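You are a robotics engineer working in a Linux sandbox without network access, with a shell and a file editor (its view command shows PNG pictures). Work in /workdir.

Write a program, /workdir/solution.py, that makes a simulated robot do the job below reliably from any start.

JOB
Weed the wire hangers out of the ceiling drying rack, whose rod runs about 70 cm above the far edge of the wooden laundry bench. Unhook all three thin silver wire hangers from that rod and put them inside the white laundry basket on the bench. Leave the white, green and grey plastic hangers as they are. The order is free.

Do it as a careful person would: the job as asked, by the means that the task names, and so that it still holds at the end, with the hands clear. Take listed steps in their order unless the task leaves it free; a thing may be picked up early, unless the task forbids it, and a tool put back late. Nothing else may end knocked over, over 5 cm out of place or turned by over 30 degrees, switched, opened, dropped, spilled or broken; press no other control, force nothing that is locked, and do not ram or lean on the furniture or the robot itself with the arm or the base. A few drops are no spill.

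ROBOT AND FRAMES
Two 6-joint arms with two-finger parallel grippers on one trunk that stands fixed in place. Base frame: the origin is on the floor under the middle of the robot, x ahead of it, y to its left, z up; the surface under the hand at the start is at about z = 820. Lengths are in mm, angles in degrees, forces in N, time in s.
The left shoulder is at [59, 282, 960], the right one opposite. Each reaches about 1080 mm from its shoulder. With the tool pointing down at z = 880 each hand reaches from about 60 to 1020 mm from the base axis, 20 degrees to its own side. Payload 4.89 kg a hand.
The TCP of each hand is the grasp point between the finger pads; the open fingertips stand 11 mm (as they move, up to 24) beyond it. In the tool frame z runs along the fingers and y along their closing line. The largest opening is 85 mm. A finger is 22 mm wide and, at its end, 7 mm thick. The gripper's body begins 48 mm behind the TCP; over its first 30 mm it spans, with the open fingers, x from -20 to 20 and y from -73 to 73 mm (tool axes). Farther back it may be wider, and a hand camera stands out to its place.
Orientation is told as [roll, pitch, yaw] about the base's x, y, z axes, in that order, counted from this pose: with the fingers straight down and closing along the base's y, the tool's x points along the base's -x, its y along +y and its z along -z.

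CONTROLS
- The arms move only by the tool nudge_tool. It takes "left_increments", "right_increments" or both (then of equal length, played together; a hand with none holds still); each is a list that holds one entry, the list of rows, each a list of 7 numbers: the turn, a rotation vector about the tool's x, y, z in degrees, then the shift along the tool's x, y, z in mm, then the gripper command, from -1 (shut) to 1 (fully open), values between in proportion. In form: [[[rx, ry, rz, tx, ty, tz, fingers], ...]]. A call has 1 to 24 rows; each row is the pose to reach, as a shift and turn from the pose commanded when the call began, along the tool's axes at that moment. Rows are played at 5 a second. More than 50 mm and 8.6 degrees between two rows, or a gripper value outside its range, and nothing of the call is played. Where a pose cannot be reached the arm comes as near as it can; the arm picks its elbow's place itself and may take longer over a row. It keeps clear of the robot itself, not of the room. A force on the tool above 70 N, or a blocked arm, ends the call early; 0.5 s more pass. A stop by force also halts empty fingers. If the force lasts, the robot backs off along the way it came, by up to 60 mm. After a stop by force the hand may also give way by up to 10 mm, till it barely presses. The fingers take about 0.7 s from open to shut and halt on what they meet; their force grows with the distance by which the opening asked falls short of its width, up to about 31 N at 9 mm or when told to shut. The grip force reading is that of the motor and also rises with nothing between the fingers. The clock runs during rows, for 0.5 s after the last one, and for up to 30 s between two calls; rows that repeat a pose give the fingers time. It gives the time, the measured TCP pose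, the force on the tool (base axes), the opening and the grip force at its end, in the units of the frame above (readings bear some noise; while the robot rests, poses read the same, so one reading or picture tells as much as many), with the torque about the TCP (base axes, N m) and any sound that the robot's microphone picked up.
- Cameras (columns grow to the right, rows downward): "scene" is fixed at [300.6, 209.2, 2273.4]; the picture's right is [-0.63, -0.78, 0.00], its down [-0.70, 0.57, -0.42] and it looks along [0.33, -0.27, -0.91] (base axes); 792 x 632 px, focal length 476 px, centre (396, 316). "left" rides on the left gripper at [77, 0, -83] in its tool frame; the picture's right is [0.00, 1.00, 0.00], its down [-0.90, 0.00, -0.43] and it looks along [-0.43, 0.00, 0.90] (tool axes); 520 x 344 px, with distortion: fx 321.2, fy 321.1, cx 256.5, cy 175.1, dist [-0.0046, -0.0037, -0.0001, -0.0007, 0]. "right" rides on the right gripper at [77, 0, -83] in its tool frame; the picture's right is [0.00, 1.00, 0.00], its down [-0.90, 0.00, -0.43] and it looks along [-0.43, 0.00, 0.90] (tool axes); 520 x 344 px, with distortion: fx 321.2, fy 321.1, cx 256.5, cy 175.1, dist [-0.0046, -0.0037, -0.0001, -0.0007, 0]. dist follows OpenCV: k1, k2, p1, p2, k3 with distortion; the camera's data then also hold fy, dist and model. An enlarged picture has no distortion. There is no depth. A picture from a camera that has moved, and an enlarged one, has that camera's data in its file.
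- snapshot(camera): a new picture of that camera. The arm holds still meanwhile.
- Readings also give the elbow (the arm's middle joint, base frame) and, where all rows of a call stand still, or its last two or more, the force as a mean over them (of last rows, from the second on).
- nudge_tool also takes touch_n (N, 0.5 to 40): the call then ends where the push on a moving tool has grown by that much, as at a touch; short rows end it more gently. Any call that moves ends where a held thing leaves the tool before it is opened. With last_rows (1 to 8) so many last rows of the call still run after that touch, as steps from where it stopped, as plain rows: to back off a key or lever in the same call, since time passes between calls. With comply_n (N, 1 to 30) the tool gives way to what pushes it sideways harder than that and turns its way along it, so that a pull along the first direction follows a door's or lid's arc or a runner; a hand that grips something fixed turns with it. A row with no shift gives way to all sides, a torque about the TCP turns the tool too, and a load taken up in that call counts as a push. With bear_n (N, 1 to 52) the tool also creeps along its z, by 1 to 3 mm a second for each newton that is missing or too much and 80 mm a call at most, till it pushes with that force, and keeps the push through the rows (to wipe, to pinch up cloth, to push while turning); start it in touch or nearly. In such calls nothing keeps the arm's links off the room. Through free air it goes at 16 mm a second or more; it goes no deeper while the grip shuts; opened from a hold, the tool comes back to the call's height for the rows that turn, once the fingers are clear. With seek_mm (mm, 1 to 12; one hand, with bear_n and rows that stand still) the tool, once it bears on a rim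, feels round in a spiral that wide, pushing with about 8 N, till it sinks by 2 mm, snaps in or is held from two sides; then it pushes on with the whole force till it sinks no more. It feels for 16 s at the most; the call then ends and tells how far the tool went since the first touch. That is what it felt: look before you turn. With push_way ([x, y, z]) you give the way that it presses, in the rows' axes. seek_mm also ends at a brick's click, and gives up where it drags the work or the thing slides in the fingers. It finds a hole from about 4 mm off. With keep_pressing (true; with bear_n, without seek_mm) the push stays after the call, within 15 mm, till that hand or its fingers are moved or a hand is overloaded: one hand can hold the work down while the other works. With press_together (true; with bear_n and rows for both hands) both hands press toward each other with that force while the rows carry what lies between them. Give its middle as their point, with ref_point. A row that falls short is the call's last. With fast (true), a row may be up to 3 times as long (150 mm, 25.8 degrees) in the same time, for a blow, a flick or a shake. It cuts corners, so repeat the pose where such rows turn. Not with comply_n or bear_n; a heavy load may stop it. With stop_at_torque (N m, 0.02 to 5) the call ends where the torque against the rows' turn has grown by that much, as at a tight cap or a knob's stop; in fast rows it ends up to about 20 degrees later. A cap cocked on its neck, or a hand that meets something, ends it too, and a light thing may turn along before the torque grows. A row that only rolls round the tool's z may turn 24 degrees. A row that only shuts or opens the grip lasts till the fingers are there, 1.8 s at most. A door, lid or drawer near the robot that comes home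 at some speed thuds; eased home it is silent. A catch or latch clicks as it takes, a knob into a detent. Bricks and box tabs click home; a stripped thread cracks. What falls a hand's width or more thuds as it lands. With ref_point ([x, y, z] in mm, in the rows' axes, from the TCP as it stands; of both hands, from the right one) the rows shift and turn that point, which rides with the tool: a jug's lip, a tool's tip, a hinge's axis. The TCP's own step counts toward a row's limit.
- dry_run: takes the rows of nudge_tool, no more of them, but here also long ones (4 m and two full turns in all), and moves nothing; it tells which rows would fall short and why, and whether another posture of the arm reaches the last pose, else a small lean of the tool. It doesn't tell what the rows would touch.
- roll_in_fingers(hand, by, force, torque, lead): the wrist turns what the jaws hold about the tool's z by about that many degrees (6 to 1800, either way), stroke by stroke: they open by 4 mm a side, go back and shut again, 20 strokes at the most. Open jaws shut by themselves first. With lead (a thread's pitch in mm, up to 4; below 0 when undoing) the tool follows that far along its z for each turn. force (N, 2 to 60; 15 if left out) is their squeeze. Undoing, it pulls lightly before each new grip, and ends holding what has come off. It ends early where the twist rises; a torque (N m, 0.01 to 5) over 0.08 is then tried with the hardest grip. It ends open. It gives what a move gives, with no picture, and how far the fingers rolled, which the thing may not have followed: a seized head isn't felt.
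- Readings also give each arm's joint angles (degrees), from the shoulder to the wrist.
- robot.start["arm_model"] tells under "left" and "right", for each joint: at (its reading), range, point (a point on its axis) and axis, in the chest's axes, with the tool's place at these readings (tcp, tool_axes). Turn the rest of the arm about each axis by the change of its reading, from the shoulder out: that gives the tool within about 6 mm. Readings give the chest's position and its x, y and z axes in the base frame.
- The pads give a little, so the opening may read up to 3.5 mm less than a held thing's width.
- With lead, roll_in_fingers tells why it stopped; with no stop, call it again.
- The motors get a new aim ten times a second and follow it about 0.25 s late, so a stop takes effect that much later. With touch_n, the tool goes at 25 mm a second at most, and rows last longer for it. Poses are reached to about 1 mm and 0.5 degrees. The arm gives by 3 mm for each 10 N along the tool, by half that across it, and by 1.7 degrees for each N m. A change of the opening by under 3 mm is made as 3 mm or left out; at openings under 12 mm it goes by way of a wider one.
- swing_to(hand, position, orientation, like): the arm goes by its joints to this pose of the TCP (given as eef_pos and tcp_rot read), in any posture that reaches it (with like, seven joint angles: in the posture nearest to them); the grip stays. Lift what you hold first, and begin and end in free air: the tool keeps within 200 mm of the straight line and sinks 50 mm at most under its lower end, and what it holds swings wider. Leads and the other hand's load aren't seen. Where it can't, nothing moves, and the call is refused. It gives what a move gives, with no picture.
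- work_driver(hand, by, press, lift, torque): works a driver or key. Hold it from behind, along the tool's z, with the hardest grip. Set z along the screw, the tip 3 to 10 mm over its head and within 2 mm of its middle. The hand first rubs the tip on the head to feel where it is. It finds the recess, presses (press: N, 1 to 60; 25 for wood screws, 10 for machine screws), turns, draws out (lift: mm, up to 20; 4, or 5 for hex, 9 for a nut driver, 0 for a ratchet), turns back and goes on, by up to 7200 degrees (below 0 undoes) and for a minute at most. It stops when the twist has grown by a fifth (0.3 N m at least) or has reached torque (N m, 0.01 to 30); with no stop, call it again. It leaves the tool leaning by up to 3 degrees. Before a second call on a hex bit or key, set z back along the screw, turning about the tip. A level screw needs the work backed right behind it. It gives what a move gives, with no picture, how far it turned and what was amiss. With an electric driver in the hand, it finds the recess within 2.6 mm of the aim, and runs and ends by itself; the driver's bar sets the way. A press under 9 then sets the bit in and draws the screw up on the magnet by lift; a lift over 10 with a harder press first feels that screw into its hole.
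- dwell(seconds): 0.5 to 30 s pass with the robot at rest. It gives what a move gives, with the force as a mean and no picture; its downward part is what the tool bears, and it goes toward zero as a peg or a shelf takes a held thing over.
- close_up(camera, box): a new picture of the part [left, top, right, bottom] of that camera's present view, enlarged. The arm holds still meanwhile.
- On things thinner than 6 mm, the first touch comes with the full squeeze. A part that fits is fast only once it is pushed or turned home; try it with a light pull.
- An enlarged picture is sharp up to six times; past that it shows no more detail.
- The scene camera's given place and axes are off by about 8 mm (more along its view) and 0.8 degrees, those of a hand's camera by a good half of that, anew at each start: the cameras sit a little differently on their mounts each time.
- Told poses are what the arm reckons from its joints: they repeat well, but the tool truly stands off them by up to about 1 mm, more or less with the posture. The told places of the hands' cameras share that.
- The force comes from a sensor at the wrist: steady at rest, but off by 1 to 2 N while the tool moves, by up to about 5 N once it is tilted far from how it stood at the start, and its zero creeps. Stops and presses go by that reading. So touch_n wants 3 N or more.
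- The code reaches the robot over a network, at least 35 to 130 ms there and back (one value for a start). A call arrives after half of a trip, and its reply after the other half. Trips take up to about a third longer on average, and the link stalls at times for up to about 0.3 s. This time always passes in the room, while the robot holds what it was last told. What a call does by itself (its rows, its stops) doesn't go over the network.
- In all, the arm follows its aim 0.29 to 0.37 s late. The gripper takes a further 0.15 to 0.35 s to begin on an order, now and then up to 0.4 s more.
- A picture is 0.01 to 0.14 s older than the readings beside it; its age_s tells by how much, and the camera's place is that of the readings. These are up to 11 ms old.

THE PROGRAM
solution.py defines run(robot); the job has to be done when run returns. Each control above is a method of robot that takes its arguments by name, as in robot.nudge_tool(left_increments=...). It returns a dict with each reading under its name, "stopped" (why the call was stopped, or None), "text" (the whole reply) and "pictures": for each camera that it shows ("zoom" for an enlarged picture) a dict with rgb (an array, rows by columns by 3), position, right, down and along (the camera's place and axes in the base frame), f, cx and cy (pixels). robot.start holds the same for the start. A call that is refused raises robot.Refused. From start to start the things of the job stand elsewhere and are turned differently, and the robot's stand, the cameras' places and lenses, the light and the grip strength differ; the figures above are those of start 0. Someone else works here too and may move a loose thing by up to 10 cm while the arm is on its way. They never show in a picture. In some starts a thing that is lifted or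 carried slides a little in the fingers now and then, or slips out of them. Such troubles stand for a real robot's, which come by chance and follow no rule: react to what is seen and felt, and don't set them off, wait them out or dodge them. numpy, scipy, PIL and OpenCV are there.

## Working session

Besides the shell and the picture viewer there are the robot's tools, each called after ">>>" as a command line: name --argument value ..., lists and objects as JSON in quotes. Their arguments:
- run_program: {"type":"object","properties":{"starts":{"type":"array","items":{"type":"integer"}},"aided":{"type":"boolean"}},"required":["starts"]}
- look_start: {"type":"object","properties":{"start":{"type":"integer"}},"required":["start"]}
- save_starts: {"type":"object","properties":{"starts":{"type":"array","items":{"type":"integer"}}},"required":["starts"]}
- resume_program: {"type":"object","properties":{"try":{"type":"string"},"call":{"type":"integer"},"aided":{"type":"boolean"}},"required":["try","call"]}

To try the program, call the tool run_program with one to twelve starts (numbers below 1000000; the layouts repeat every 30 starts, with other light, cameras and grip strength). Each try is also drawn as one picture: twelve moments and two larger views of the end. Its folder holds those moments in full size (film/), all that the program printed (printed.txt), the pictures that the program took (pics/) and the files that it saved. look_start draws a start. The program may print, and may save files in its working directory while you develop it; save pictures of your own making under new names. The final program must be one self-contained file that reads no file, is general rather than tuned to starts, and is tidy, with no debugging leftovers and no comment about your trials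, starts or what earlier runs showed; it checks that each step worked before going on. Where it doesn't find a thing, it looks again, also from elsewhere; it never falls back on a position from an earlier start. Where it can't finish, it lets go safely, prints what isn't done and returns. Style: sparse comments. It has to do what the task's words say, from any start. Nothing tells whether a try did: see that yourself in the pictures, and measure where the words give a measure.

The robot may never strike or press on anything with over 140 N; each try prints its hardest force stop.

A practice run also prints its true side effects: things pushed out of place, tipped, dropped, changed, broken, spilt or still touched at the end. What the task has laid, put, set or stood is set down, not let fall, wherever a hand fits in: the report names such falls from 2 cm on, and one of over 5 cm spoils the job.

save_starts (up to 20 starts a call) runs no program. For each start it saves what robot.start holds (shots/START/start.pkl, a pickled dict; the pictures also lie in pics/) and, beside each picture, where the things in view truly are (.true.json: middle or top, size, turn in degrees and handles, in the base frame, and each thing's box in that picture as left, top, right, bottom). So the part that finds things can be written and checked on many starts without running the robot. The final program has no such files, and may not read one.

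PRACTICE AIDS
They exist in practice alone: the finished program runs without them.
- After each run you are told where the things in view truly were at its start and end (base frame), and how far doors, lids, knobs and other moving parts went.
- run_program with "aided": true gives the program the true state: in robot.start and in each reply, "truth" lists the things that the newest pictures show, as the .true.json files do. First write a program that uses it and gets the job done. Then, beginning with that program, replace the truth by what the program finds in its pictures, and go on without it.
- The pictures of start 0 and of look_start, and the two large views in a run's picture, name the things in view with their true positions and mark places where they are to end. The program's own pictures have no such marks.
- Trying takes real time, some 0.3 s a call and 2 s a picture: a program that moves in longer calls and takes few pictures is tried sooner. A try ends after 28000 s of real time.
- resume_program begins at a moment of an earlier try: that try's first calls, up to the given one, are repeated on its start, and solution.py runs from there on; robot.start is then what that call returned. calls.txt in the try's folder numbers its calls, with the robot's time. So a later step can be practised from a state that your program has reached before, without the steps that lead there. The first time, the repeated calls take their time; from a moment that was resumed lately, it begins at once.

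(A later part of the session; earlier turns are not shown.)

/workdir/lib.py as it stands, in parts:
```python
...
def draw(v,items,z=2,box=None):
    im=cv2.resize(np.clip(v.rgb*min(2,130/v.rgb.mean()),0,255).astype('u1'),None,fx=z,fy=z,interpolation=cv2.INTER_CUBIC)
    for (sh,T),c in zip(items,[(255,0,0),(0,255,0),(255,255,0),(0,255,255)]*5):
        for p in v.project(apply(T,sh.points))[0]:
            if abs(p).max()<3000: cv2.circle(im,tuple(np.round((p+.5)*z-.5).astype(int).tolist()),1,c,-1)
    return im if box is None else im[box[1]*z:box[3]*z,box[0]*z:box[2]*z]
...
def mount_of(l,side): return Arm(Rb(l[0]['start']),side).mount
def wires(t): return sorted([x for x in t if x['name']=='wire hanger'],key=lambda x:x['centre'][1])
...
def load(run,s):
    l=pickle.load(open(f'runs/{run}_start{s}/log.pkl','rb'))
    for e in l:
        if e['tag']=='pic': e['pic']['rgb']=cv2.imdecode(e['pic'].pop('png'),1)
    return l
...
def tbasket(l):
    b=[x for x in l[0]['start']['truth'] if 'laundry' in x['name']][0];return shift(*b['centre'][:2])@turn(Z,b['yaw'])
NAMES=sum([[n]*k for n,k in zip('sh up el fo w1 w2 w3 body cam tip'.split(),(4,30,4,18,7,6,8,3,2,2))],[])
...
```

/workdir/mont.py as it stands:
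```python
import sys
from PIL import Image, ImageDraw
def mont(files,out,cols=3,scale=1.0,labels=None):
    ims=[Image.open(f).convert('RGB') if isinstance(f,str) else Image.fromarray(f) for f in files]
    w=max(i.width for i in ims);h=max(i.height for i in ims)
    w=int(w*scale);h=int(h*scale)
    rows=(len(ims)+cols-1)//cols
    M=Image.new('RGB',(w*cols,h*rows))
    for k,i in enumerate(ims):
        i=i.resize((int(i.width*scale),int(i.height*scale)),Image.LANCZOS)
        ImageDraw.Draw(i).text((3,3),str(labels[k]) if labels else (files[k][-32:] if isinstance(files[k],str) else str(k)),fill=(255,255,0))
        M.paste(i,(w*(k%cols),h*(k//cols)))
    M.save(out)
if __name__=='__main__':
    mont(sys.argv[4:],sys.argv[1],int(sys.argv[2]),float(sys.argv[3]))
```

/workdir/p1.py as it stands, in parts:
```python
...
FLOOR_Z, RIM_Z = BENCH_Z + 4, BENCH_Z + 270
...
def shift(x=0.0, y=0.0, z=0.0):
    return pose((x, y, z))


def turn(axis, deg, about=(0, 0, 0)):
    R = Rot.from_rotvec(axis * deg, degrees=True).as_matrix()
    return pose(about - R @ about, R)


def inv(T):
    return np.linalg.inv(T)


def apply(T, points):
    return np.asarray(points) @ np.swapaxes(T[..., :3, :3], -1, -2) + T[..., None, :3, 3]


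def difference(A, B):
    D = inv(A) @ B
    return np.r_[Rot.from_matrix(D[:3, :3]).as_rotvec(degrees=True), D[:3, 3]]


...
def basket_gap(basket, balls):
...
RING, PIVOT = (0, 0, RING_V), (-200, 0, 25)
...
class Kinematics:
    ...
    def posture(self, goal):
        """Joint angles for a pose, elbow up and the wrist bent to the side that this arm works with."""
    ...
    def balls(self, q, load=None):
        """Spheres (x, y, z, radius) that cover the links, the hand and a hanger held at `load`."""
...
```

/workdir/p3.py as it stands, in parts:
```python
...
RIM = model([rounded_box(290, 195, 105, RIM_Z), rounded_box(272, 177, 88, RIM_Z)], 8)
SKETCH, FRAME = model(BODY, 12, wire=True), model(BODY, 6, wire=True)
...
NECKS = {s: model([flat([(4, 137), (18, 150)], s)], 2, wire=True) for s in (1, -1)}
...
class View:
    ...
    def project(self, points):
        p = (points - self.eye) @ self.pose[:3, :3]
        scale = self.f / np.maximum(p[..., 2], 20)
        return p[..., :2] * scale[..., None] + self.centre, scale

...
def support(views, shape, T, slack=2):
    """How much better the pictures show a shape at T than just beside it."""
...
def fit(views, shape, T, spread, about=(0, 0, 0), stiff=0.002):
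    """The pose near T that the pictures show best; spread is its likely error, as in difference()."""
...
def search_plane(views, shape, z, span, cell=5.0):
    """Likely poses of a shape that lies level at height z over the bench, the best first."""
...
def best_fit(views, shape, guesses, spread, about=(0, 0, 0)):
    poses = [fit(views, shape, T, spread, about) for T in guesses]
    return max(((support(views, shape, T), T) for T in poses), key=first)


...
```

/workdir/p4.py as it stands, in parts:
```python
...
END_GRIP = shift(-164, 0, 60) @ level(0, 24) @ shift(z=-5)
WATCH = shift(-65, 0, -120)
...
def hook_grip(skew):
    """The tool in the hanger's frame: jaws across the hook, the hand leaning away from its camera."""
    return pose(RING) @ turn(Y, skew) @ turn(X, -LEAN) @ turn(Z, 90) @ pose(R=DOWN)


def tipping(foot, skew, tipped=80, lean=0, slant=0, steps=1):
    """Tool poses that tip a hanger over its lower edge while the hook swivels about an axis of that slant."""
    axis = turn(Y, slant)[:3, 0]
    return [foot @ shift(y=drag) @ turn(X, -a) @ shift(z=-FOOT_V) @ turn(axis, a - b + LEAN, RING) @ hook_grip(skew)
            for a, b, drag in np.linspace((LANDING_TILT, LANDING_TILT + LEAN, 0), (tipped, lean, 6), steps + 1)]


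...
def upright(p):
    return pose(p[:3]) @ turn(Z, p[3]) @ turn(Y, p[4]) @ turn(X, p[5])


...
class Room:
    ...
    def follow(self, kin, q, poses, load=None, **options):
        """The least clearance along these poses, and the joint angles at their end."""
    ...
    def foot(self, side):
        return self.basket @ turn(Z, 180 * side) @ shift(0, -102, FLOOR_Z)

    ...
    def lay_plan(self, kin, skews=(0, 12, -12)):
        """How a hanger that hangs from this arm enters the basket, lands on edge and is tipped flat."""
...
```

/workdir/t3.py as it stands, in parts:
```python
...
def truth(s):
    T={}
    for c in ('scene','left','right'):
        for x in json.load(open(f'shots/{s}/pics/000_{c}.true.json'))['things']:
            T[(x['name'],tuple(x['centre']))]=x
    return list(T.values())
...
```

```bash
cd /workdir && cat runs/021_start1/printed.txt; echo; cat runs/022_start1/printed.txt; head -40 runs/022_start1/calls.txt | tail -12; grep -h "hold" runs/0{16,20}_start*/log.txt | cut -c1-100
```

```text
20 True 52.8 [ 380.6  144.7 1207.3  -92.9    8.3   -0.2] [6.5 0.1 1.6] [1165.0, 1415.0]
45 True 52.4 [ 381.3  144.7 1206.    95.9    0.1   -0. ] [7.2 0.5 0. ] [1161.0, 1418.0]
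53 True 52.1 [ 398.1  -53.6 1215.    88.8   11.2    0.1] [ 6.7  0.7 -0.1] [1167.0, 1423.0]
57 False 40.9 [ 409.6 -166.2 1220.5   89.1   17.5    0. ] [  17.    57.  -262.7] [808.0, 1281.0]

a 82.4 53.2 0.57 [ 0.5 -1.5 -0.2 -0.5 -0.8  2.1]
wait 92.2 53.2 0.57 [ 0.5 -1.5 -0.2 -0.5 -0.8  2.1]
wait 101.9 53.2 0.56 [ 0.5 -1.5 -0.2 -0.5 -0.8  2.1]
wait 111.6 53.2 0.57 [ 0.5 -1.5 -0.2 -0.5 -0.8  2.1]
move 115.0 53.2 0.58 [ 0.5 -1.5 -0.2 -0.5 -0.8  2.1]
move 118.1 53.2 0.57 [ 0.5 -1.5 -0.2 -0.5 -0.8  2.1]
move 121.4 52.4 0.55 [-0.6 -6.4 -4.3 -0.8  1.1  1.7]
move 124.7 52.4 0.57 [-0.6 -6.4 -4.3 -0.8  1.1  1.7]
move 128.0 52.1 0.56 [-1.4 -9.4 -9.5 -1.2  2.5  2. ]
move 131.1 52.1 0.59 [-1.6 -7.2 -8.9 -1.3  3.2  0.6]
29 72.6 s snapshot
30 74.0 s nudge_tool
31 75.1 s nudge_tool
32 77.5 s nudge_tool
33 79.9 s nudge_tool
34 81.2 s nudge_tool
35 81.3 s snapshot
36 82.4 s dwell
37 91.0 s dwell
38 91.0 s snapshot
39 92.2 s dwell
40 100.7 s dwell
 37    0.0 hold 53.2 0.58 [ 0.4 -1.4 -0.2  0.8 -2.2 -1.7] err [-0.1  0.8 -3.7] 0.4 18 [1107.0, 1445.
 39    0.0 hold 52.9 0.52 [ 0.2  6.5  0.1 -0.5 -1.2 -0.2] err [ 3.8  1.6 -5.1] -0.7 9 [1115.0, 1399.
 42    0.0 hold 52.9 0.53 [-0.6  1.9  0.2  0.1  0.6 -1.7] err [ 3.   1.3 -2.5] -0.0 9 [823.0, 1041.0
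 78    0.0 hold 53.2 0.6 [ 0.9 -2.5 -0.4  0.4 -2.1  1.2] err [-1.5  0.4 -1.4] -0.2 16 [1116.0, 1444.
 80    0.0 hold 52.9 0.55 [ 0.1 -1.6 -0.2 -1.  -0.9  1.5] err [-0.9  0.7 -3.9] 0.4 15 [1102.0, 1423.
 83    0.0 hold 52.9 0.53 [-0.2 -2.6 -0.4  0.3 -0.8  1.4] err [-4.5  2.5 -5. ] 0.5 8 [823.0, 1042.0]
119    0.0 hold 53.2 0.61 [-0.1 -0.8  0.   0.4  0.1 -1.9] err [-1.5  0.   1. ] 0.2 13 [1140.0, 1447.
121    0.0 hold 53.2 0.57 [ 0.2  2.3  0.5  0.  -0.8  1.7] err [ 2.2 -0.1  0.3] 0.1 12 [1113.0, 1416.
124    0.0 hold 52.9 0.51 [-0.1  4.1  0.5 -0.2 -0.9  0.8] err [ 4.7  0.5 -1.5] 0.1 8 [824.0, 1044.0]
127    0.0 hold 52.4 0.49 [-0.7 -0.2  0.1 -0.1  0.1  0.3] err [ 0.2  0.9 -1. ] -0.6 9 [823.0, 1041.0
 37    0.0 hold 53.3 0.59 [ 0.2 -2.2 -0.7 -0.1 -0.6 -1.7] err [ 0.7 -2.5  2.4] 0.5 12 [1147.0, 1447.
 39    0.0 hold 53.3 0.6 [ 0.5 -0.7  0.  -1.9 -1.9  2.7] err [ 0.6 -0.5 -0.1] -0.1 14 [1109.0, 1424.
 42    0.0 hold 53.3 0.57 [-0.   1.6  0.1  0.6  0.1 -1.5] err [ 3.1 -0.5  1.1] -0.3 8 [823.0, 1041.0
 78    0.0 hold 52.8 0.61 [ 0.7 -3.7 -0.4  0.2 -1.8 -0.4] err [-1.  -1.1  0.6] 0.1 12 [1145.0, 1447.
 80    0.0 hold 52.8 0.56 [ 0.5  4.3  0.9  1.  -1.6  2.4] err [ 3.   0.3 -2.1] -0.5 14 [1103.0, 1421
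 83    0.0 hold 52.8 0.54 [-0.3 -5.1 -1.3 -1.1 -0.4  0.8] err [-3.5  0.7 -2.9] 0.4 9 [820.0, 1060.0]
 86    0.0 hold 52.8 0.53 [ 0.1 -0.  -0.   0.1 -0.5  1.2] err [-1.2  0.8 -3.6] -0.2 9 [823.0, 1041.0
122    0.0 hold 53.3 0.59 [ 0.6 -2.5 -0.5  0.7 -1.1 -1.8] err [-0.3 -1.   0.8] 0.4 12 [1145.0, 1448.
124    0.0 hold 53.3 0.56 [ 0.3 -0.6 -0.  -1.2 -1.3  1.7] err [-0.6  0.1 -0.3] -0.2 14 [1106.0, 1423
127    0.0 hold 53.3 0.5 [-0.3 -1.7 -0.1 -1.5  0.5  1.3] err [-1.7 -0.9 -1.6] -0.1 8 [824.0, 1044.0]
 37    0.0 hold 53.3 0.58 [ 0.3 -0.1  0.2 -0.9 -0.  -1.9] err [ 2.2 -0.5  1.8] 0.1 13 [1142.0, 1448.
 39    0.0 hold 53.3 0.57 [ 0.1 -0.4  0.2 -0.1  0.8 -0.6] err [ 2.8 -0.6  2.7] -0.7 14 [1109.0, 1422
 42    0.0 hold 53.3 0.53 [-0.5 -0.8 -0.6 -0.2 -0.4  0.3] err [0.4 0.1 2.1] 0.1 8 [823.0, 1041.0]
 78    0.0 hold 53.3 0.53 [ 0.1 -1.3  0.7 -0.4 -0.2  2.2] err [-0.1 -0.4 -0.1] -0.3 24 [1065.0, 1437
 81    0.0 hold 52.8 0.56 [ 0.7 -0.4  0.3  0.2 -1.4 -0.6] err [1.6 0.  0.4] -0.4 15 [1107.0, 1428.0]
 84    0.0 hold 52.8 0.46 [-0.6 -3.  -0.7 -0.6  0.4  0.5] err [-2.9  0.9 -0.6] 0.2 8 [822.0, 1048.0]
120    0.0 hold 53.6 0.49 [ 0.6 -3.6 -0.6 -0.1 -2.1 -1.2] err [-1.   1.  -2.4] 0.2 22 [1077.0, 1440.
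122    0.0 hold 53.3 0.53 [ 0.6  7.6  0.2 -0.1 -2.3  0.8] err [ 3.1  2.2 -5.7] 0.1 9 [1115.0, 1400.0
125    0.0 hold 52.8 0.43 [-1.1  2.   0.1  0.   0.9  0.2] err [ 3.5  2.3 -5.3] 0.5 9 [823.0, 1041.0]
 37   85.5 hold 53.2 0.57 [ 0.5 -1.6 -0.3 -0.2 -0.5  1.4] err [-0.2 -0.   1.3] -0.3 14 [1132.0, 1446
 37   85.9 hold 53.2 0.54 [ 0.3 -3.8 -0.5  0.  -2.7 -0.7] err [-1.2  1.4 -1.2] 0.4 15 [1123.0, 1444.
 41  100.2 hold 53.2 0.51 [ 0.1  3.   0.5  0.3  0.9 -0.5] err [1.8 1.2 0. ] -0.8 9 [1119.0, 1405.0]
 44  108.5 hold 53.2 0.6 [-0.6  1.8  0.2 -0.2  0.5  0.7] err [ 2.9  0.4 -0.2] 0.2 8 [825.0, 1043.0]
 81  191.5 hold 52.8 0.5 [-0.  -6.  -0.8 -0.2 -0.5 -0.6] err [-5.3 -0.1  1.2] 1.2 16 [1114.0, 1444.0
 85  205.9 hold 52.4 0.47 [ 0.1 -2.4  0.7 -0.  -0.9  0.2] err [-3.5  0.5 -0.5] 0.0 6 [1132.0, 1392.0
 88  214.5 hold 52.4 0.54 [0. 0. 0. 0. 0. 0.] err [-0.4  1.   0. ] 0.2 8 [823.0, 1041.0]
125  298.1 hold 53.2 0.53 [ 0.8  0.4 -0.3 -0.5 -1.4  1.6] err [-0.2  0.7 -1.3] -0.2 19 [1096.0, 1443
129  312.2 hold 52.8 0.49 [-0.3 -0.3 -0.3 -0.6 -0.2  0. ] err [-2.9  1.  -2.5] 0.5 15 [1104.0, 1425.
133  320.4 hold 52.4 0.54 [ 1.1  5.1  0.9  0.4 -0.4 -0.4] err [ 2.   1.9 -2.1] -0.4 8 [819.0, 1069.0
136  326.9 hold 52.4 0.5 [-0.5 -3.4 -0.5  0.3  1.7 -1.7] err [-3.6  0.3 -0.1] -0.1 7 [823.0, 1042.0]
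 37   85.9 hold 53.2 0.53 [ 0.5 -2.9 -0.3 -0.7 -1.5  1.5] err [-2.6  0.5 -2.5] -0.1 12 [1144.0, 1450
 39   91.7 hold 53.2 0.56 [ 0.4  4.   0.5  0.6 -1.1  1. ] err [ 3.1  0.7 -3.6] -0.4 1 [1121.0, 1347.
 42  100.3 hold 53.2 0.54 [-0.9 -1.8 -0.7 -0.3  0.1  0.7] err [-1.7  2.  -3.9] 0.8 9 [823.0, 1041.0]
 78  180.3 hold 53.2 0.53 [-0.1 -0.8  0.3  0.2 -0.9 -0.7] err [ 1.1 -0.  -0.7] -0.0 11 [1148.0, 1446
 80  186.2 hold 53.2 0.59 [ 0.4  2.   0.2  0.2 -0.9  1.9] err [ 3.4  0.1 -1.6] -0.2 1 [1118.0, 1347.
 83  194.5 hold 53.2 0.55 [-1.2  3.7  0.4 -0.2  0.8  0.9] err [ 6.5 -0.5 -1.1] 0.3 9 [823.0, 1041.0]
 86  200.6 hold 53.2 0.49 [-0.6 -1.  -0.3  0.1 -0.9  1.5] err [ 3.4  0.7 -2.9] 0.6 11 [821.0, 1062.0
 37   85.3 hold 53.3 0.6 [ 0.5 -2.8 -0.8 -1.4 -1.7 -0.4] err [-0.2 -0.4  0. ] 0.2 13 [1138.0, 1446.0
 41   99.4 hold 53.3 0.56 [-0.8  0.6  0.3  0.8  1.9  1.7] err [-1.  -1.4 -1.3] 0.3 11 [1117.0, 1411.
 44  107.5 hold 53.3 0.55 [ 1.4 -0.2 -0.5 -0.2 -0.1 -2. ] err [-1.2 -1.5  0.8] -0.1 7 [824.0, 1043.0
 81  191.1 hold 52.1 0.54 [-1.4 -7.4  1.9  1.8 10.1  3.7] err [ 3.  -6.4 15.9] -0.7 13 [1134.0, 1441
 85  204.6 hold 52.8 0.49 [-1.   0.6 -0.   0.2  2.3  0.4] err [ 0.8 -7.2 14.9] -0.8 4 [1158.0, 1404.
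 89  215.1 hold 52.8 0.49 [ 2.  -1.1 -0.7 -0.3 -1.8 -0.5] err [-0.5 -6.7 15.9] -0.1 8 [827.0, 1053.0
126  296.1 hold 53.3 0.59 [ 0.2  0.2  0.1  0.5  0.5 -2. ] err [ 0.4 -2.   3. ] 0.2 13 [1141.0, 1449.
130  310.0 hold 53.3 0.57 [-0.9 -2.1 -0.5  0.2  1.5  0.7] err [-3.5 -2.2  2.7] 0.4 12 [1114.0, 1418.
133  318.2 hold 53.3 0.5 [ 1.6  1.1  0.1 -0.2 -1.3  0.3] err [-1.1 -2.2  2.1] 0.5 7 [823.0, 1049.0]
 37   82.7 hold 53.2 0.61 [ 0.2  1.3  0.   0.7 -0.9  0.8] err [ 1.4 -0.5  0.9] -0.3 13 [1137.0, 1445
 39   88.7 hold 52.8 0.64 [-0.   1.5 -0.5 -0.6 -1.   0.2] err [ 0.3 -0.1 -0.8] -0.1 19 [1113.0, 1459
 42   96.8 hold 52.4 0.56 [ 1.1  5.6 -0.1 -0.2 -2.   0.8] err [ 4.3  1.2 -3.3] 0.4 8 [821.0, 1062.0]
 45  103.5 hold 52.4 0.55 [-0.3  1.5 -0.  -0.4  0.   0.7] err [ 3.6  0.4 -3.2] -0.6 8 [823.0, 1041.0
 81  182.7 hold 53.2 0.6 [ 0.1 -0.1  0.4  0.4 -1.3  2.2] err [-0.4  0.2  1.2] 0.3 20 [1089.0, 1440.0
 83  188.6 hold 53.2 0.61 [ 0.6  3.   0.5  0.9 -1.9  3.7] err [ 3.9  0.1 -1.9] -1.1 22 [1107.0, 1471
 86  197.0 hold 53.2 0.53 [-0.6 -4.5 -0.9 -1.   0.6  0.6] err [-3.4  0.5 -2.2] 0.1 9 [823.0, 1053.0]
 89  204.1 hold 52.8 0.53 [-0.2  0.5  0.2 -0.7  0.3  0.1] err [-0.2  0.1 -1.9] -0.2 9 [823.0, 1041.0
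 54  131.4 hold 53.1 0.5 [ 0.6 -1.7 -0.8 -0.1 -1.4 -0.7] err [0.1 0.9 0. ] -0.1 13 [1141.0, 1449.0]
 58  145.8 hold 53.1 0.54 [-0.4 -1.  -0.2 -0.9  0.1  0.9] err [-0.8  0.6 -1.3] 0.2 21 [1106.0, 1462.
 61  154.2 hold 53.1 0.58 [-0. -0. -0. -0.  0.  0.] err [-0.2  0.8 -0.8] -0.2 8 [823.0, 1047.0]
 98  237.5 hold 52.8 0.53 [ 0.6 -3.5 -0.2  0.2 -1.  -0.5] err [-1.3  0.3  0.5] 0.0 13 [1137.0, 1447.
 37   83.6 hold 53.2 0.55 [ 0.9 -0.1  0.1  0.1 -0.8 -0.4] err [ 2.8  0.4 -1.1] -0.2 12 [1145.0, 1449
 39   89.3 hold 53.2 0.64 [-0.6 -3.1 -0.3 -0.8 -0.2  0.1] err [-1.4  1.2 -1.1] -0.1 14 [1105.0, 1420
 42   97.3 hold 53.2 0.58 [ 0.4  0.6 -0.  -1.2 -1.  -0.3] err [ 0.6  2.1 -0.8] 0.4 7 [823.0, 1045.0]
 78  177.1 hold 53.2 0.55 [ 0.5 -0.4  0.1 -0.2 -1.1  0.2] err [ 2.6  1.  -1.3] -0.3 11 [1150.0, 1447
 80  182.8 hold 53.2 0.64 [ 0.1 -0.1 -0.   0.3 -0.5  1.2] err [ 1.3  1.9 -2.1] -0.2 13 [1106.0, 1415
 83  190.6 hold 53.2 0.58 [0.1 2.7 0.5 0.4 0.4 1.3] err [ 5.2  1.9 -3. ] 0.1 8 [822.0, 1047.0]
119  269.0 hold 53.2 0.59 [ 0.2 -1.4 -0.2 -0.7 -1.  -0.3] err [ 0.4  0.7 -1.3] 0.3 12 [1146.0, 1449.
121  274.8 hold 53.2 0.68 [ 0.5  0.2  0.1 -0.1 -2.3  1.1] err [ 0.9  1.8 -2.3] 0.2 13 [1108.0, 1417.
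124  282.7 hold 53.2 0.51 [ 0.3  3.7  0.7  0.4 -1.5  2.7] err [ 6.   2.4 -5.7] -0.2 8 [823.0, 1042.0
127  288.4 hold 53.2 0.5 [-0.2 -6.1 -1.1 -0.   0.4  0.5] err [-4.9  3.  -5. ] 0.1 9 [820.0, 1059.0]
130  294.2 hold 53.2 0.54 [-0.1  4.9  0.8 -0.1 -0.  -0.5] err [ 4.   3.5 -5.1] -0.4 8 [821.0, 1056.0
133  300.2 hold 53.2 0.48 [-0.  0. -0. -0.  0.  0.] err [ 3.4  3.1 -4.7] -0.0 8 [822.0, 1050.0]
```

```bash
cd /workdir && cat > u3.py <<'E'
from lib import *
from t3 import truth
np.set_printoptions(precision=0,suppress=True)
for s in (1,5):
    d=pickle.load(open(f'shots/{s}/start.pkl','rb'));t=truth(s)
    b=[x for x in t if 'laundry' in x['name']][0];B=shift(*b['centre'][:2])@turn(Z,b['yaw'])
    taker,giver=Kinematics(d,'left'),Kinematics(d,'right');W=Room();W.basket=B;W.rod=np.array([940,1503.])
    for sk in (0,6,12,18,24):
        try: W.lay_plan(taker,[sk])
        except Trouble as e: print(sk,e)
    lay=W.lay_plan(taker);held=END_GRIP;grip=hook_grip(lay.skew);plans=[]
    for place in itertools.product((330,380, 430, 480), (10, 80, 150, 220,290), (1170,1215, 1260), (15,30, 45, 60, 75), (12, 22, 32), [0]):
        H = upright(place)
        qg = giver.posture(H @ held)
        if qg is None or qg[5] > -30: continue
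        room = min(W.gap(giver.balls(qg, inv(held))), W.follow(giver, qg, [H @ held @ shift(z=-110)])[0])
        for facing in (180,) if room > 5 else ():
            take = H @ turn(Z, facing) @ grip
            qt = taker.posture(take @ WATCH)
            if qt is not None and abs(qt[6]) < 150:
                gap, q = W.follow(taker, qt, [take @ WATCH, take], other=giver.balls(qg))
                score = min(gap, room, 35) + 0.3 * min(qt[3], 35) - 0.05 * abs(q[6] - lay.wrist) - 0.2 * place[4]
                plans.append((round(score - 0.01 * place[1]) if gap>-99 else -99, place, round(max(gap,-99)),round(room),qt))
    print(s,len(plans))
    for p in sorted(plans,key=first,reverse=True)[:8]: print(p)
E
timeout 500 python u3.py
```

```text
0 the floor of the basket is out of reach
    lay [-1.  0.] [  43.   16.    6.   30.   62.    0.    4. -121.]
    lay [-1.  0.] [  43.   14.   12.   30.   62.   -7.    8. -119.]
    lay [-1.  0.] [  45.   18.   18.   22.   58.   -7.   13. -119.]
    lay [-1.  0.] [  45.   13.   24.   22.   58.  -14.   17. -117.]
    lay [-1.  0.] [  43.   14.   12.   30.   62.   -7.    8. -119.]
1 4
(30, (330, 220, 1170, 75, 32, 0), 75, 62, array([-10.,  16.,   0.,  26.,  17.,  80., -30.]))
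(29, (330, 290, 1170, 75, 32, 0), 67, 62, array([-18.,  16.,   0.,  25.,  16.,  84., -38.]))
(-99, (330, 150, 1170, 75, 32, 0), -99, 55, array([ -1.,  18.,   0.,  23.,  18.,  77., -22.]))
(-99, (330, 290, 1170, 75, 22, 0), -99, 62, array([ -9.,  17.,   0.,  21.,  17.,  89., -26.]))
    lay [-1. -0.] [  45.   17.    0.   22.   82.  -14.    0. -130.]
    lay [-1. -0.] [  47.   14.    6.   12.   82.  -14.    4. -128.]
    lay [1. 0.] [ 43.  14.  12. -30.  82. -14.   0.  42.]
    lay [-1. -0.] [  50.   15.   18.    0.   78.  -21.   13. -126.]
    lay [-1. -0.] [  50.   12.   24.    0.   78.  -21.   17. -125.]
    lay [-1. -0.] [  45.   17.    0.   22.   82.  -14.    0. -130.]
5 5
(31, (330, 150, 1170, 75, 32, 0), 79, 51, array([ -8.,  17.,   0.,  30.,  16.,  70., -34.]))
(31, (330, 220, 1170, 75, 32, 0), 84, 61, array([-16.,  17.,   0.,  29.,  12.,  74., -41.]))
(29, (330, 290, 1170, 75, 32, 0), 75, 61, array([-24.,  19.,   0.,  25.,  10.,  79., -48.]))
(-99, (330, 220, 1170, 75, 22, 0), -99, 61, array([ -8.,  19.,   0.,  20.,  13.,  78., -29.]))
(-99, (330, 290, 1170, 75, 22, 0), -99, 61, array([-16.,  18.,   0.,  20.,  11.,  82., -37.]))
```

```bash
cd /workdir && cat > u4.py <<'E'
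from lib import *
from t3 import truth
np.set_printoptions(precision=0,suppress=True,linewidth=200)
s=1
d=pickle.load(open(f'shots/{s}/start.pkl','rb'));t=truth(s)
b=[x for x in t if 'laundry' in x['name']][0];B=shift(*b['centre'][:2])@turn(Z,b['yaw'])
K=Kinematics(d,'left');W=Room();W.basket=B;W.rod=np.array([940,1503.])
for side in (0,1):
  for sk,al,roll in [(0,0,0),(0,20,0),(0,20,5),(0,20,10),(0,20,-5),(0,20,-10),(6,20,0)]:
    F=shift(y=al)@W.foot(side);print(side,F[:2,1],'skew',sk,'along',al,'roll',roll,'landing',K.posture(tipping(F,sk)[0]))
    F=shift(z=200*np.sin(np.radians(abs(roll))))@F@turn(Y,roll)
    for lean in (14,7,0,-7,-14):
        row=[]
        for tp in (82,78,74,70,66,62,58):
            q=K.posture(tipping(F,sk,tp,lean,0.7*sk)[-1])
            if q is None: row.append('   none');continue
            bl=K.balls(q);g=[basket_gap(B,bl[i:i+1]) for i in range(len(bl))];i=int(np.argmin(g));row.append(f'{g[i]:4.0f}{NAMES[i][:3]:3}')
        print('   ',lean,*row)
E
timeout 500 python u4.py | head -50; for s in $(seq 0 29); do python - <<E
from t3 import truth
b=[x for x in truth($s) if 'laundry' in x['name']][0];print($s,b['centre'][:2],b['yaw'],end='; ')
E
done
```

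```text
0 [-1.  0.] skew 0 along 0 roll 0 landing None
    14  -55w1   -49w1   -37w2   -30w2   -20w2    -7w2     4w2 
    7  -35w1   -28w1   -17w1    -6w2     4w2    14fo    21fo 
    0  -26fo   -18fo    -9fo    -0fo     7fo    15fo    22fo 
    -7  -28fo   -19fo   -11fo    -2fo     5fo    12fo    18fo 
    -14  -32fo   -24fo   -15fo    -8fo    -0fo     4fo     none
0 [-1.  0.] skew 0 along 20 roll 0 landing [  63.   58.    0.   27.   99.  113. -121.]
    14  -54w1   -49w1   -38w2   -31w2   -20w2    -8w2     3w2 
    7  -37w1   -29w1   -17w1    -7w2     3w2    15w2    25w2 
    0  -24fo   -14fo    -5fo     4fo    13fo    22fo    30fo 
    -7  -24fo   -15fo    -5fo     4fo    13fo    21fo    29fo 
    -14  -27fo   -18fo    -8fo     1fo     9fo    17fo    25fo 
0 [-1.  0.] skew 0 along 20 roll 5 landing [  63.   58.    0.   27.   99.  113. -121.]
    14  -52w1   -42w2   -36w2   -25w2   -13w2    -2w2     9w2 
    7  -34w1   -23w1   -12w2    -2w2     9w2    19w2    31w2 
    0  -19fo    -8fo     2fo    12fo    21fo    31fo    40fo 
    -7  -18fo    -7fo     3fo    13fo    23fo    32fo    41fo 
    -14  -19fo    -9fo     2fo    12fo    22fo    31fo    40fo 
0 [-1.  0.] skew 0 along 20 roll 10 landing [  63.   58.    0.   27.   99.  113. -121.]
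    14  -47w1   -41w2   -31w2   -19w2    -8w2     3w2    16w2 
    7  -30w1   -19w1    -8w2     2w2    13w2    24w2    36w2 
    0  -17fo    -8fo     2fo    12fo    23fo    33fo    43fo 
    -7  -16fo    -6fo     4fo    15fo    25fo    36fo    46fo 
    -14  -16fo    -6fo     4fo    15fo    26fo    36fo    46fo 
0 [-1.  0.] skew 0 along 20 roll -5 landing [  63.   58.    0.   27.   99.  113. -121.]
    14  -43w2   -38w2   -28w2   -18w2    -8w2     3w2    15w2 
    7  -21w1   -14w2    -5w2     5w2    13w2    24w2    30fo 
    0  -10fo    -2fo     6fo    13fo    18fo    23fo    26fo 
    -7  -12fo    -4fo     2fo     8fo    13fo     none    none
    -14  -17fo   -11fo    -5fo    -0fo     none    none    none
0 [-1.  0.] skew 0 along 20 roll -10 landing [  63.   58.    0.   27.   99.  113. -121.]
    14  -35w2   -26w2   -19w2    -9w2     2w2     none    none
    7  -12w2    -4w2     0fo     none    none    none    none
    0  -12fo    -9fo     none    none    none    none    none
    -7    none    none    none    none    none    none    none
    -14    none    none    none    none    none    none    none
0 [-1.  0.] skew 6 along 20 roll 0 landing [  62.   53.    0.   38.  110.  110. -121.]
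    14  -54w1   -55w1   -43w1   -33w2   -23w2   -12w2     1w2 
    7  -37w1   -31w1   -21w1   -10w1     1w2    12w2    23fo 
    0  -26fo   -17fo    -8fo     1fo    10fo    19fo    27fo 
    -7  -26fo   -16fo    -7fo     2fo    11fo    20fo    28fo 
    -14  -28fo   -18fo    -9fo     1fo    10fo    18fo    26fo 
1 [ 1. -0.] skew 0 along 0 roll 0 landing None
    14    none    none    none    none    none    none    none
    7    none    none    none    none    none    none    none
    0    none    none    none    none    none    none    none
    -7    none    none    none    none    none    none    none
    -14  -61fo   -56fo   -48fo     none    none    none    none
1 [ 1. -0.] skew 0 along 20 roll 0 landing None
    14    none    none    none    none    none    none    none
0 [530.0, -51.0] -12.0; 1 [357.0, -420.0] 89.0; 2 [357.0, -157.0] 90.0; 3 [380.0, -149.0] -90.0; 4 [358.0, -160.0] -90.0; 5 [356.0, -250.0] -90.0; 6 [380.0, -164.0] -90.0; 7 [352.0, -135.0] 83.0; 8 [380.0, -213.0] -90.0; 9 [380.0, -89.0] -90.0; 10 [344.0, -250.0] -90.0; 11 [407.0, -162.0] 74.0; 12 [374.0, 107.0] -91.0; 13 [380.0, -176.0] -90.0; 14 [380.0, -201.0] -90.0; 15 [336.0, -110.0] 92.0; 16 [380.0, -195.0] -90.0; 17 [407.0, -154.0] -92.0; 18 [352.0, -234.0] 88.0; 19 [342.0, -250.0] -90.0; 20 [380.0, -205.0] -90.0; 21 [380.0, -145.0] -90.0; 22 [380.0, -122.0] -90.0; 23 [362.0, -127.0] 90.0; 24 [337.0, -250.0] -90.0; 25 [380.0, -111.0] -90.0; 26 [380.0, -204.0] -90.0; 27 [380.0, -182.0] -90.0; 28 [380.0, -182.0] -90.0; 29 [380.0, -182.0] -90.0; 
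```

```bash
cd /workdir && grep -h neck runs/*/log.txt | grep -o 'neck \[[^]]*\]' | tr -d '[],' | awk '{d=$2-$3; if(d<0)d=-d; printf "%.2f(%s,%s) ", d,$2,$3; print ""}' | sort -n | head -24 | tr '\n' ' '; grep -h neck runs/*/log.txt | wc -l; ls runs/*/log.pkl | tr '\n' ' '; cat dat.py
```

```text
0.04(0.54,0.5)  0.13(0.44,0.31)  0.16(0.5,0.34)  0.21(0.45,0.66)  0.21(0.54,0.33)  0.21(0.59,0.38)  0.25(0.33,0.58)  0.29(0.49,0.2)  0.29(0.54,0.25)  0.29(0.57,0.28)  0.31(0.41,0.72)  0.33(0.3,0.63)  0.41(0.47,0.06)  0.43(0.65,0.22)  0.46(0.42,-0.04)  0.47(0.6,0.13)  0.48(0.63,0.15)  0.48(0.74,0.26)  0.49(0.48,-0.01)  0.50(0.65,0.15)  0.51(0.54,0.03)  0.51(0.81,0.3)  0.52(0.24,0.76)  0.52(0.59,0.07)  63
runs/013_start0/log.pkl runs/013_start1/log.pkl runs/013_start11/log.pkl runs/013_start12/log.pkl runs/013_start13/log.pkl runs/013_start18/log.pkl runs/013_start22/log.pkl runs/013_start5/log.pkl runs/013_start7/log.pkl runs/013_start8/log.pkl runs/016_start2/log.pkl runs/016_start4/log.pkl runs/016_start6/log.pkl runs/016_start9/log.pkl runs/020_start1/log.pkl runs/020_start10/log.pkl runs/020_start14/log.pkl runs/020_start15/log.pkl runs/020_start16/log.pkl runs/020_start17/log.pkl runs/020_start19/log.pkl runs/020_start9/log.pkl import pickle,glob,numpy as np
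from mont import mont
np.set_printoptions(precision=1,suppress=True,linewidth=170,legacy='1.25')
def log(s,run='013'): return pickle.load(open(f'runs/{run}_start{s}/log.pkl','rb'))
def get(l,tag,n=None): return [e for e in l if e['tag']==tag and (n is None or e['n']==n)]
S=(0,1,5,7,11,12,13,18,8,22)
```

```bash
cd /workdir && cat > u5.py <<'E'
from lib import *
import lib
from PIL import Image
lib.note=lambda *a,**k:None
np.set_printoptions(precision=2)
ims=[]
for run,s in [('020',x) for x in (1,9,10,14,15,16,17,19)]+[('016',x) for x in (2,4,6,9)]:
    l=load(run,s);m=mount_of(l,'right');pics=[]
    ys=[w['centre'][1] for w in wires(l[0]['start']['truth'])]
    for e in l:
        if e['tag']=='pic' and e['cam']=='right': pics.append(e)
        if e['tag']=='neck':
            V=[View(p['pic'],m) for p in pics[-3:]];H=e['H'];i=int(np.argmin(np.abs(np.array(ys)-H[1,3])));tr=(1,-1,1)[i]
            a=np.array([[support([v],NECKS[h],H,1) for v in V] for h in (tr,-tr)])
            if (a[0]-a[1]).mean()<0.35:
                print(run,s,i,a[0],a[1])
                for v in V:
                    c=v.project(apply(H,[(0,0,150)]))[0][0].astype(int);im=draw(v,[],5,(c[0]-30,max(0,c[1]-26),c[0]+30,max(0,c[1]-26)+52));
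                    for h,col in ((tr,(0,255,0)),(-tr,(255,0,0))):
                        for p in v.project(apply(H,NECKS[h].points[[0,-1]]))[0]: cv2.circle(im,tuple(np.round((p-(c[0]-30,max(0,c[1]-26))+.5)*5).astype(int).tolist()),2,col,-1)
                    ims.append(cv2.resize(im,(240,208)))
ims=ims[:36]
while len(ims)%6: ims.append(ims[0]*0)
Image.fromarray(np.vstack([np.hstack(ims[k:k+6]) for k in range(0,len(ims),6)])).save('o.png')
E
python u5.py
```

```text
020 1 1 [0.84 0.14 0.64] [0.82 0.38 0.27]
020 10 0 [0.8  0.25 0.75] [ 0.31 -0.01  0.8 ]
020 14 1 [0.71 0.52 0.75] [0.66 0.31 0.24]
020 16 2 [0.46 0.62 0.68] [ 0.7   0.39 -0.02]
020 17 0 [0.57 0.31 0.59] [0.06 0.25 0.21]
020 19 0 [0.73 0.04 0.78] [ 0.16 -0.01  0.78]
016 2 0 [0.71 0.21 0.73] [ 0.41 -0.04  0.62]
016 4 0 [0.54 0.17 0.61] [0.09 0.33 0.42]
016 6 0 [0.68 0.22 0.79] [ 0.49 -0.14  0.47]
```

View /workdir/o.png

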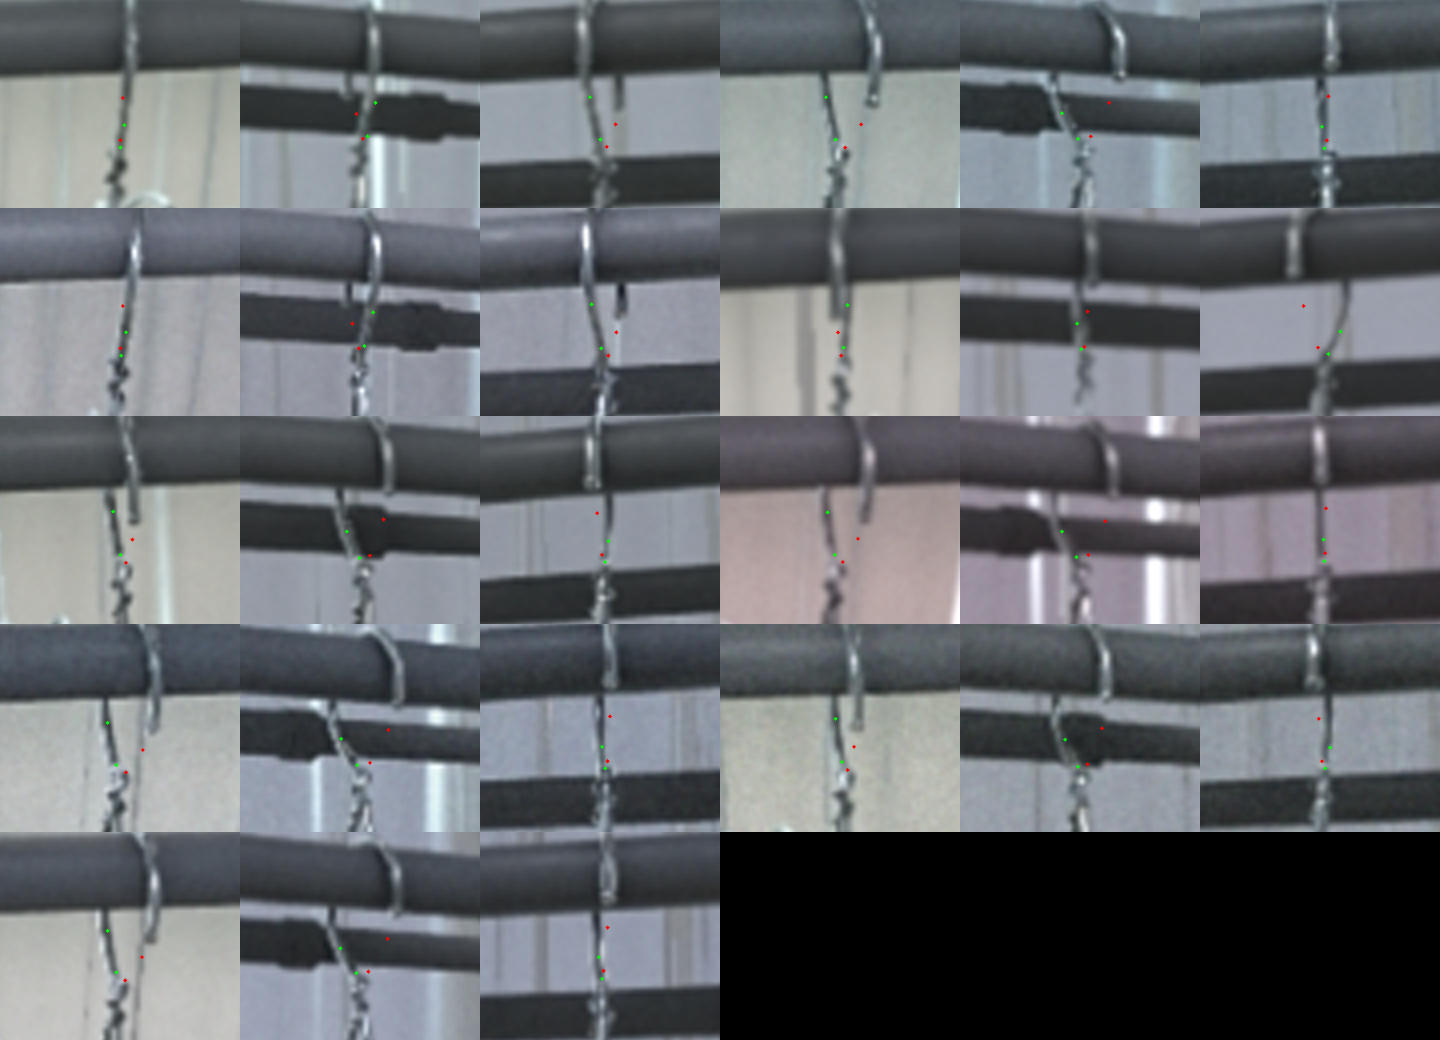

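```bash
cd /workdir && grep -h -B1 -E " flat " runs/0{16,20}_start*/log.txt | grep -E "flat|short" | cut -c1-130; cat > u6.py <<'E'
from lib import *
import lib
from PIL import Image
lib.note=lambda *a,**k:None
np.set_printoptions(precision=2)
ims=[]
for run,s in [('020',x) for x in (9,14,16,19)]+[('016',x) for x in (2,4,6)]:
    l=load(run,s);m=mount_of(l,'left');pics=[];B=tbasket(l)
    for e in l:
        if e['tag']=='pic' and e['cam']=='left': pics.append(e)
        if e['tag']=='basket check':
            v=View(pics[-1]['pic'],m);t0=time.time()
            g=search_plane([v],RIM,RIM_Z,180)[:6];f=[fit([v],RIM,T,(0,0,2.5,15,15,0)) for T in [B]+g]
            print(run,s,'basket',[(round(support([v],RIM,T,3),2),round(np.linalg.norm((T-B)[:2,3]))) for T in f],'shifted',[round(support([v],RIM,fit([v],RIM,B@shift(d),(0,0,.7,4,4,0)),3),2) for d in (-80,-40,40,80)],round(time.time()-t0,1))
            before=v
        if e['tag']=='free':
            v=View(pics[-1]['pic'],m)
            r=[best_fit([w],FRAME,[e['H']@turn(Y,a,RING) for a in (-8,0,8)],(0,4,0,12,2,12),RING) for w in (before,v)]
            print('     free',[round(x[0],2) for x in r],difference(e['H'],r[1][1]))
            if len(ims)<9: ims.append(draw(v,[(SKETCH,r[1][1])],1))
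Image.fromarray(np.vstack([np.hstack(ims[k:k+3]) for k in range(0,len(ims),3)])).save('o.png')
E
python u6.py
```

```text
 45    0.0 flat 29 err [ 10.3 -19.6   9.1] 4.6 100 [794.0, 925.0]
 85  199.8 short left stopped in row 13 (left hand): the force on the tool changed by as much as was asked; the commanded pose now
 86    0.0 flat 30 err [-11.9 -16.    5.9] -8.3 94 [812.0, 901.0]
129  296.9 short left stopped in row 13 (left hand): the force on the tool changed by as much as was asked; the commanded pose now
130    0.0 flat 33 err [ 9.2 16.2 19.4] 4.7 90 [824.0, 828.0]
 45    0.0 flat 26 err [-4.4  1.3 -0.1] -3.0 83 [823.0, 853.0]
 89    0.0 flat 27 err [-11.4  -9.4   2.9] -7.7 91 [821.0, 878.0]
129  295.4 short left stopped in row 13 (left hand): the force on the tool changed by as much as was asked; the commanded pose now
130    0.0 flat 30 err [-5.3 -3.5  1.5] -2.8 84 [829.0, 857.0]
 45    0.0 flat 26 err [2.  0.8 3.8] 2.0 83 [823.0, 855.0]
 87    0.0 flat 27 err [-3.6 -7.3  3.3] -3.0 87 [822.0, 871.0]
127  289.1 short left stopped in row 13 (left hand): the force on the tool changed by as much as was asked; the commanded pose now
128    0.0 flat 31 err [-4.1 11.2 12.9] -0.0 90 [828.0, 832.0]
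 47  119.2 flat 27 err [1.5 0.7 3. ] 2.0 83 [823.0, 856.0]
 91  223.7 flat 53 err [ -2.5 -10.3   6.4] -2.0 83 [820.0, 913.0]
138  336.8 short left stopped in row 13 (left hand): the force on the tool changed b 5 1 [0.6, -0.5, 1.4]
139  336.8 flat 32 err [-5.2 11.3 13.3] 2.1 90 [828.0, 832.0]
 45  110.2 flat 27 err [ 7.5 -4.3  3. ] 6.5 87 [822.0, 867.0]
 89  210.7 flat 30 err [ 7.8 -2.4  2.4] 5.5 82 [825.0, 859.0]
 47  117.2 flat 27 err [-3.2  0.6  2. ] -2.0 83 [823.0, 855.0]
 92  225.1 flat 36 err [ 10.5 -10.2   5.6] 7.1 72 [823.0, 894.0]
136  327.9 flat 28 err [-0.5 -3.4  2. ] -0.8 84 [828.0, 857.0]
 48  112.3 flat 67 err [-2.  -2.8  5.2] -1.1 74 [819.0, 913.0]
 91  214.1 short left stopped in row 13 (left hand): the force on the tool changed b 1 0 [-0.6, -0.8, 0.9]
 92  214.1 flat 26 err [-0.9 -3.6  0.9] -1.1 83 [823.0, 862.0]
 64  164.1 flat 28 err [-2.8  0.8  3.8] -3.0 83 [823.0, 855.0]
 45  107.0 flat 28 err [ 2.  -0.1  4.4] 2.1 83 [823.0, 856.0]
 86  200.4 flat 29 err [-2.8 -5.1  4.7] -1.8 86 [822.0, 868.0]
136  310.0 flat 29 err [  8.2 -13.1   4.9] 6.2 92 [821.0, 884.0]
020 9 basket [(0.54, 2), (0.54, 2), (0.39, 133), (0.38, 134), (0.18, 202), (0.18, 198), (0.31, 135)] shifted [0.31, 0.33, 0.27, 0.23] 1.6
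     free [0.15, 0.64] [-0.   -1.84  0.    6.16  2.09  0.68]
020 9 basket [(0.55, 2), (0.55, 2), (0.39, 133), (0.39, 134), (0.3, 137), (0.31, 137), (0.45, 379)] shifted [0.31, 0.33, 0.25, 0.25] 1.4
     free [0.62, 0.5] [ 0.   -0.15  0.    3.96 -0.34  8.67]
020 9 basket [(0.54, 2), (0.54, 2), (0.39, 134), (0.4, 133), (0.32, 134), (0.45, 379), (0.32, 134)] shifted [0.33, 0.34, 0.26, 0.24] 1.4
     free [0.44, 0.52] [-0.   -7.38 -0.   20.69 -1.84  1.96]
020 14 basket [(0.3, 0), (0.3, 0), (0.23, 134), (0.23, 134), (0.21, 137), (0.19, 191), (0.15, 231)] shifted [0.18, 0.22, 0.16, 0.14] 1.4
     free [0.36, 0.66] [ 0.   -1.47 -0.    1.01  4.94  3.29]
020 14 basket [(0.3, 0), (0.3, 0), (0.23, 134), (0.23, 134), (0.19, 177), (0.21, 135), (0.18, 251)] shifted [0.19, 0.22, 0.16, 0.14] 1.6
     free [0.57, 0.54] [-0.    1.07 -0.   -5.21  1.68 -1.26]
020 14 basket [(0.29, 0), (0.29, 0), (0.23, 133), (0.23, 134), (0.16, 114), (0.16, 239), (0.27, 215)] shifted [0.19, 0.21, 0.15, 0.13] 1.5
     free [0.47, 0.49] [ 0.   -4.98  0.    7.54  3.77  0.7 ]
020 16 basket [(0.4, 6), (0.39, 6), (0.29, 131), (0.28, 132), (0.22, 141), (0.2, 105), (0.22, 141)] shifted [0.24, 0.24, 0.18, 0.19] 1.6
     free [0.15, 0.62] [-0.    2.29 -0.   -3.05  4.16  4.22]
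020 16 basket [(0.42, 6), (0.42, 6), (0.3, 132), (0.3, 132), (0.26, 138), (0.2, 106), (0.26, 138)] shifted [0.23, 0.24, 0.18, 0.19] 1.6
     free [0.58, 0.52] [-0.    2.95 -0.   -0.56  5.03  7.72]
020 16 basket [(0.41, 7), (0.41, 7), (0.29, 131), (0.29, 130), (0.2, 105), (0.22, 141), (0.33, 373)] shifted [0.24, 0.25, 0.18, 0.19] 1.7
     free [0.49, 0.43] [-0.    3.44 -0.   -0.04  3.24  9.91]
020 19 basket [(0.28, 0), (0.28, 1), (0.14, 227), (0.2, 135), (0.16, 232), (0.15, 64), (0.15, 532)] shifted [0.2, 0.19, 0.17, 0.13] 1.0
     free [0.16, 0.61] [ 0.    2.57 -0.   -9.27  4.6   4.09]
016 2 basket [(0.48, 2), (0.49, 2), (0.33, 134), (0.33, 134), (0.44, 373), (0.39, 373), (0.27, 175)] shifted [0.23, 0.25, 0.29, 0.28] 1.1
     free [0.27, 0.54] [ 0.   -4.89 -0.   15.6   0.78  2.91]
016 2 basket [(0.49, 5), (0.49, 5), (0.34, 131), (0.34, 131), (0.44, 371), (0.18, 221), (0.38, 371)] shifted [0.23, 0.26, 0.29, 0.29] 1.1
     free [0.5, 0.46] [ 0.   -3.1  -0.   19.82  0.97  7.68]
016 2 basket [(0.49, 5), (0.49, 5), (0.35, 131), (0.35, 132), (0.17, 213), (0.43, 373), (0.18, 213)] shifted [0.23, 0.25, 0.29, 0.29] 1.8
     free [0.41, 0.43] [ -0.     3.31   0.   -22.1    2.98  18.18]
016 4 basket [(0.5, 2), (0.51, 2), (0.36, 136), (0.36, 136), (0.44, 370), (0.24, 70), (0.26, 137)] shifted [0.31, 0.32, 0.22, 0.23] 1.8
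     free [0.16, 0.57] [ 0.    2.68  0.   -9.31  2.34  4.39]
016 4 basket [(0.5, 8), (0.5, 8), (0.36, 132), (0.36, 133), (0.44, 369), (0.24, 67), (0.24, 134)] shifted [0.32, 0.32, 0.24, 0.24] 1.8
     free [0.51, 0.43] [  0.     7.5   -0.   -19.09   3.29   5.32]
016 4 basket [(0.51, 8), (0.51, 8), (0.36, 133), (0.36, 133), (0.24, 144), (0.44, 369), (0.39, 368)] shifted [0.32, 0.32, 0.24, 0.24] 1.7
     free [0.4, 0.43] [ 0.    6.66  0.   -4.82  1.58 14.61]
016 6 basket [(0.42, 1), (0.42, 1), (0.3, 134), (0.3, 135), (0.22, 92), (0.17, 207), (0.37, 373)] shifted [0.28, 0.28, 0.2, 0.21] 1.7
     free [0.13, 0.53] [-0.   -1.96 -0.    5.56  1.81  4.49]
016 6 basket [(0.42, 8), (0.42, 8), (0.31, 132), (0.31, 132), (0.14, 200), (0.37, 370), (0.16, 201)] shifted [0.29, 0.29, 0.22, 0.22] 1.5
     free [0.41, 0.39] [-0.    1.56  0.    9.96 -3.3   7.81]
016 6 basket [(0.42, 8), (0.42, 8), (0.29, 131), (0.29, 131), (0.22, 84), (0.35, 369), (0.15, 213)] shifted [0.29, 0.28, 0.19, 0.22] 1.3
     free [0.35, 0.38] [ 0.   -0.98 -0.    1.41 -2.85 10.73]
```

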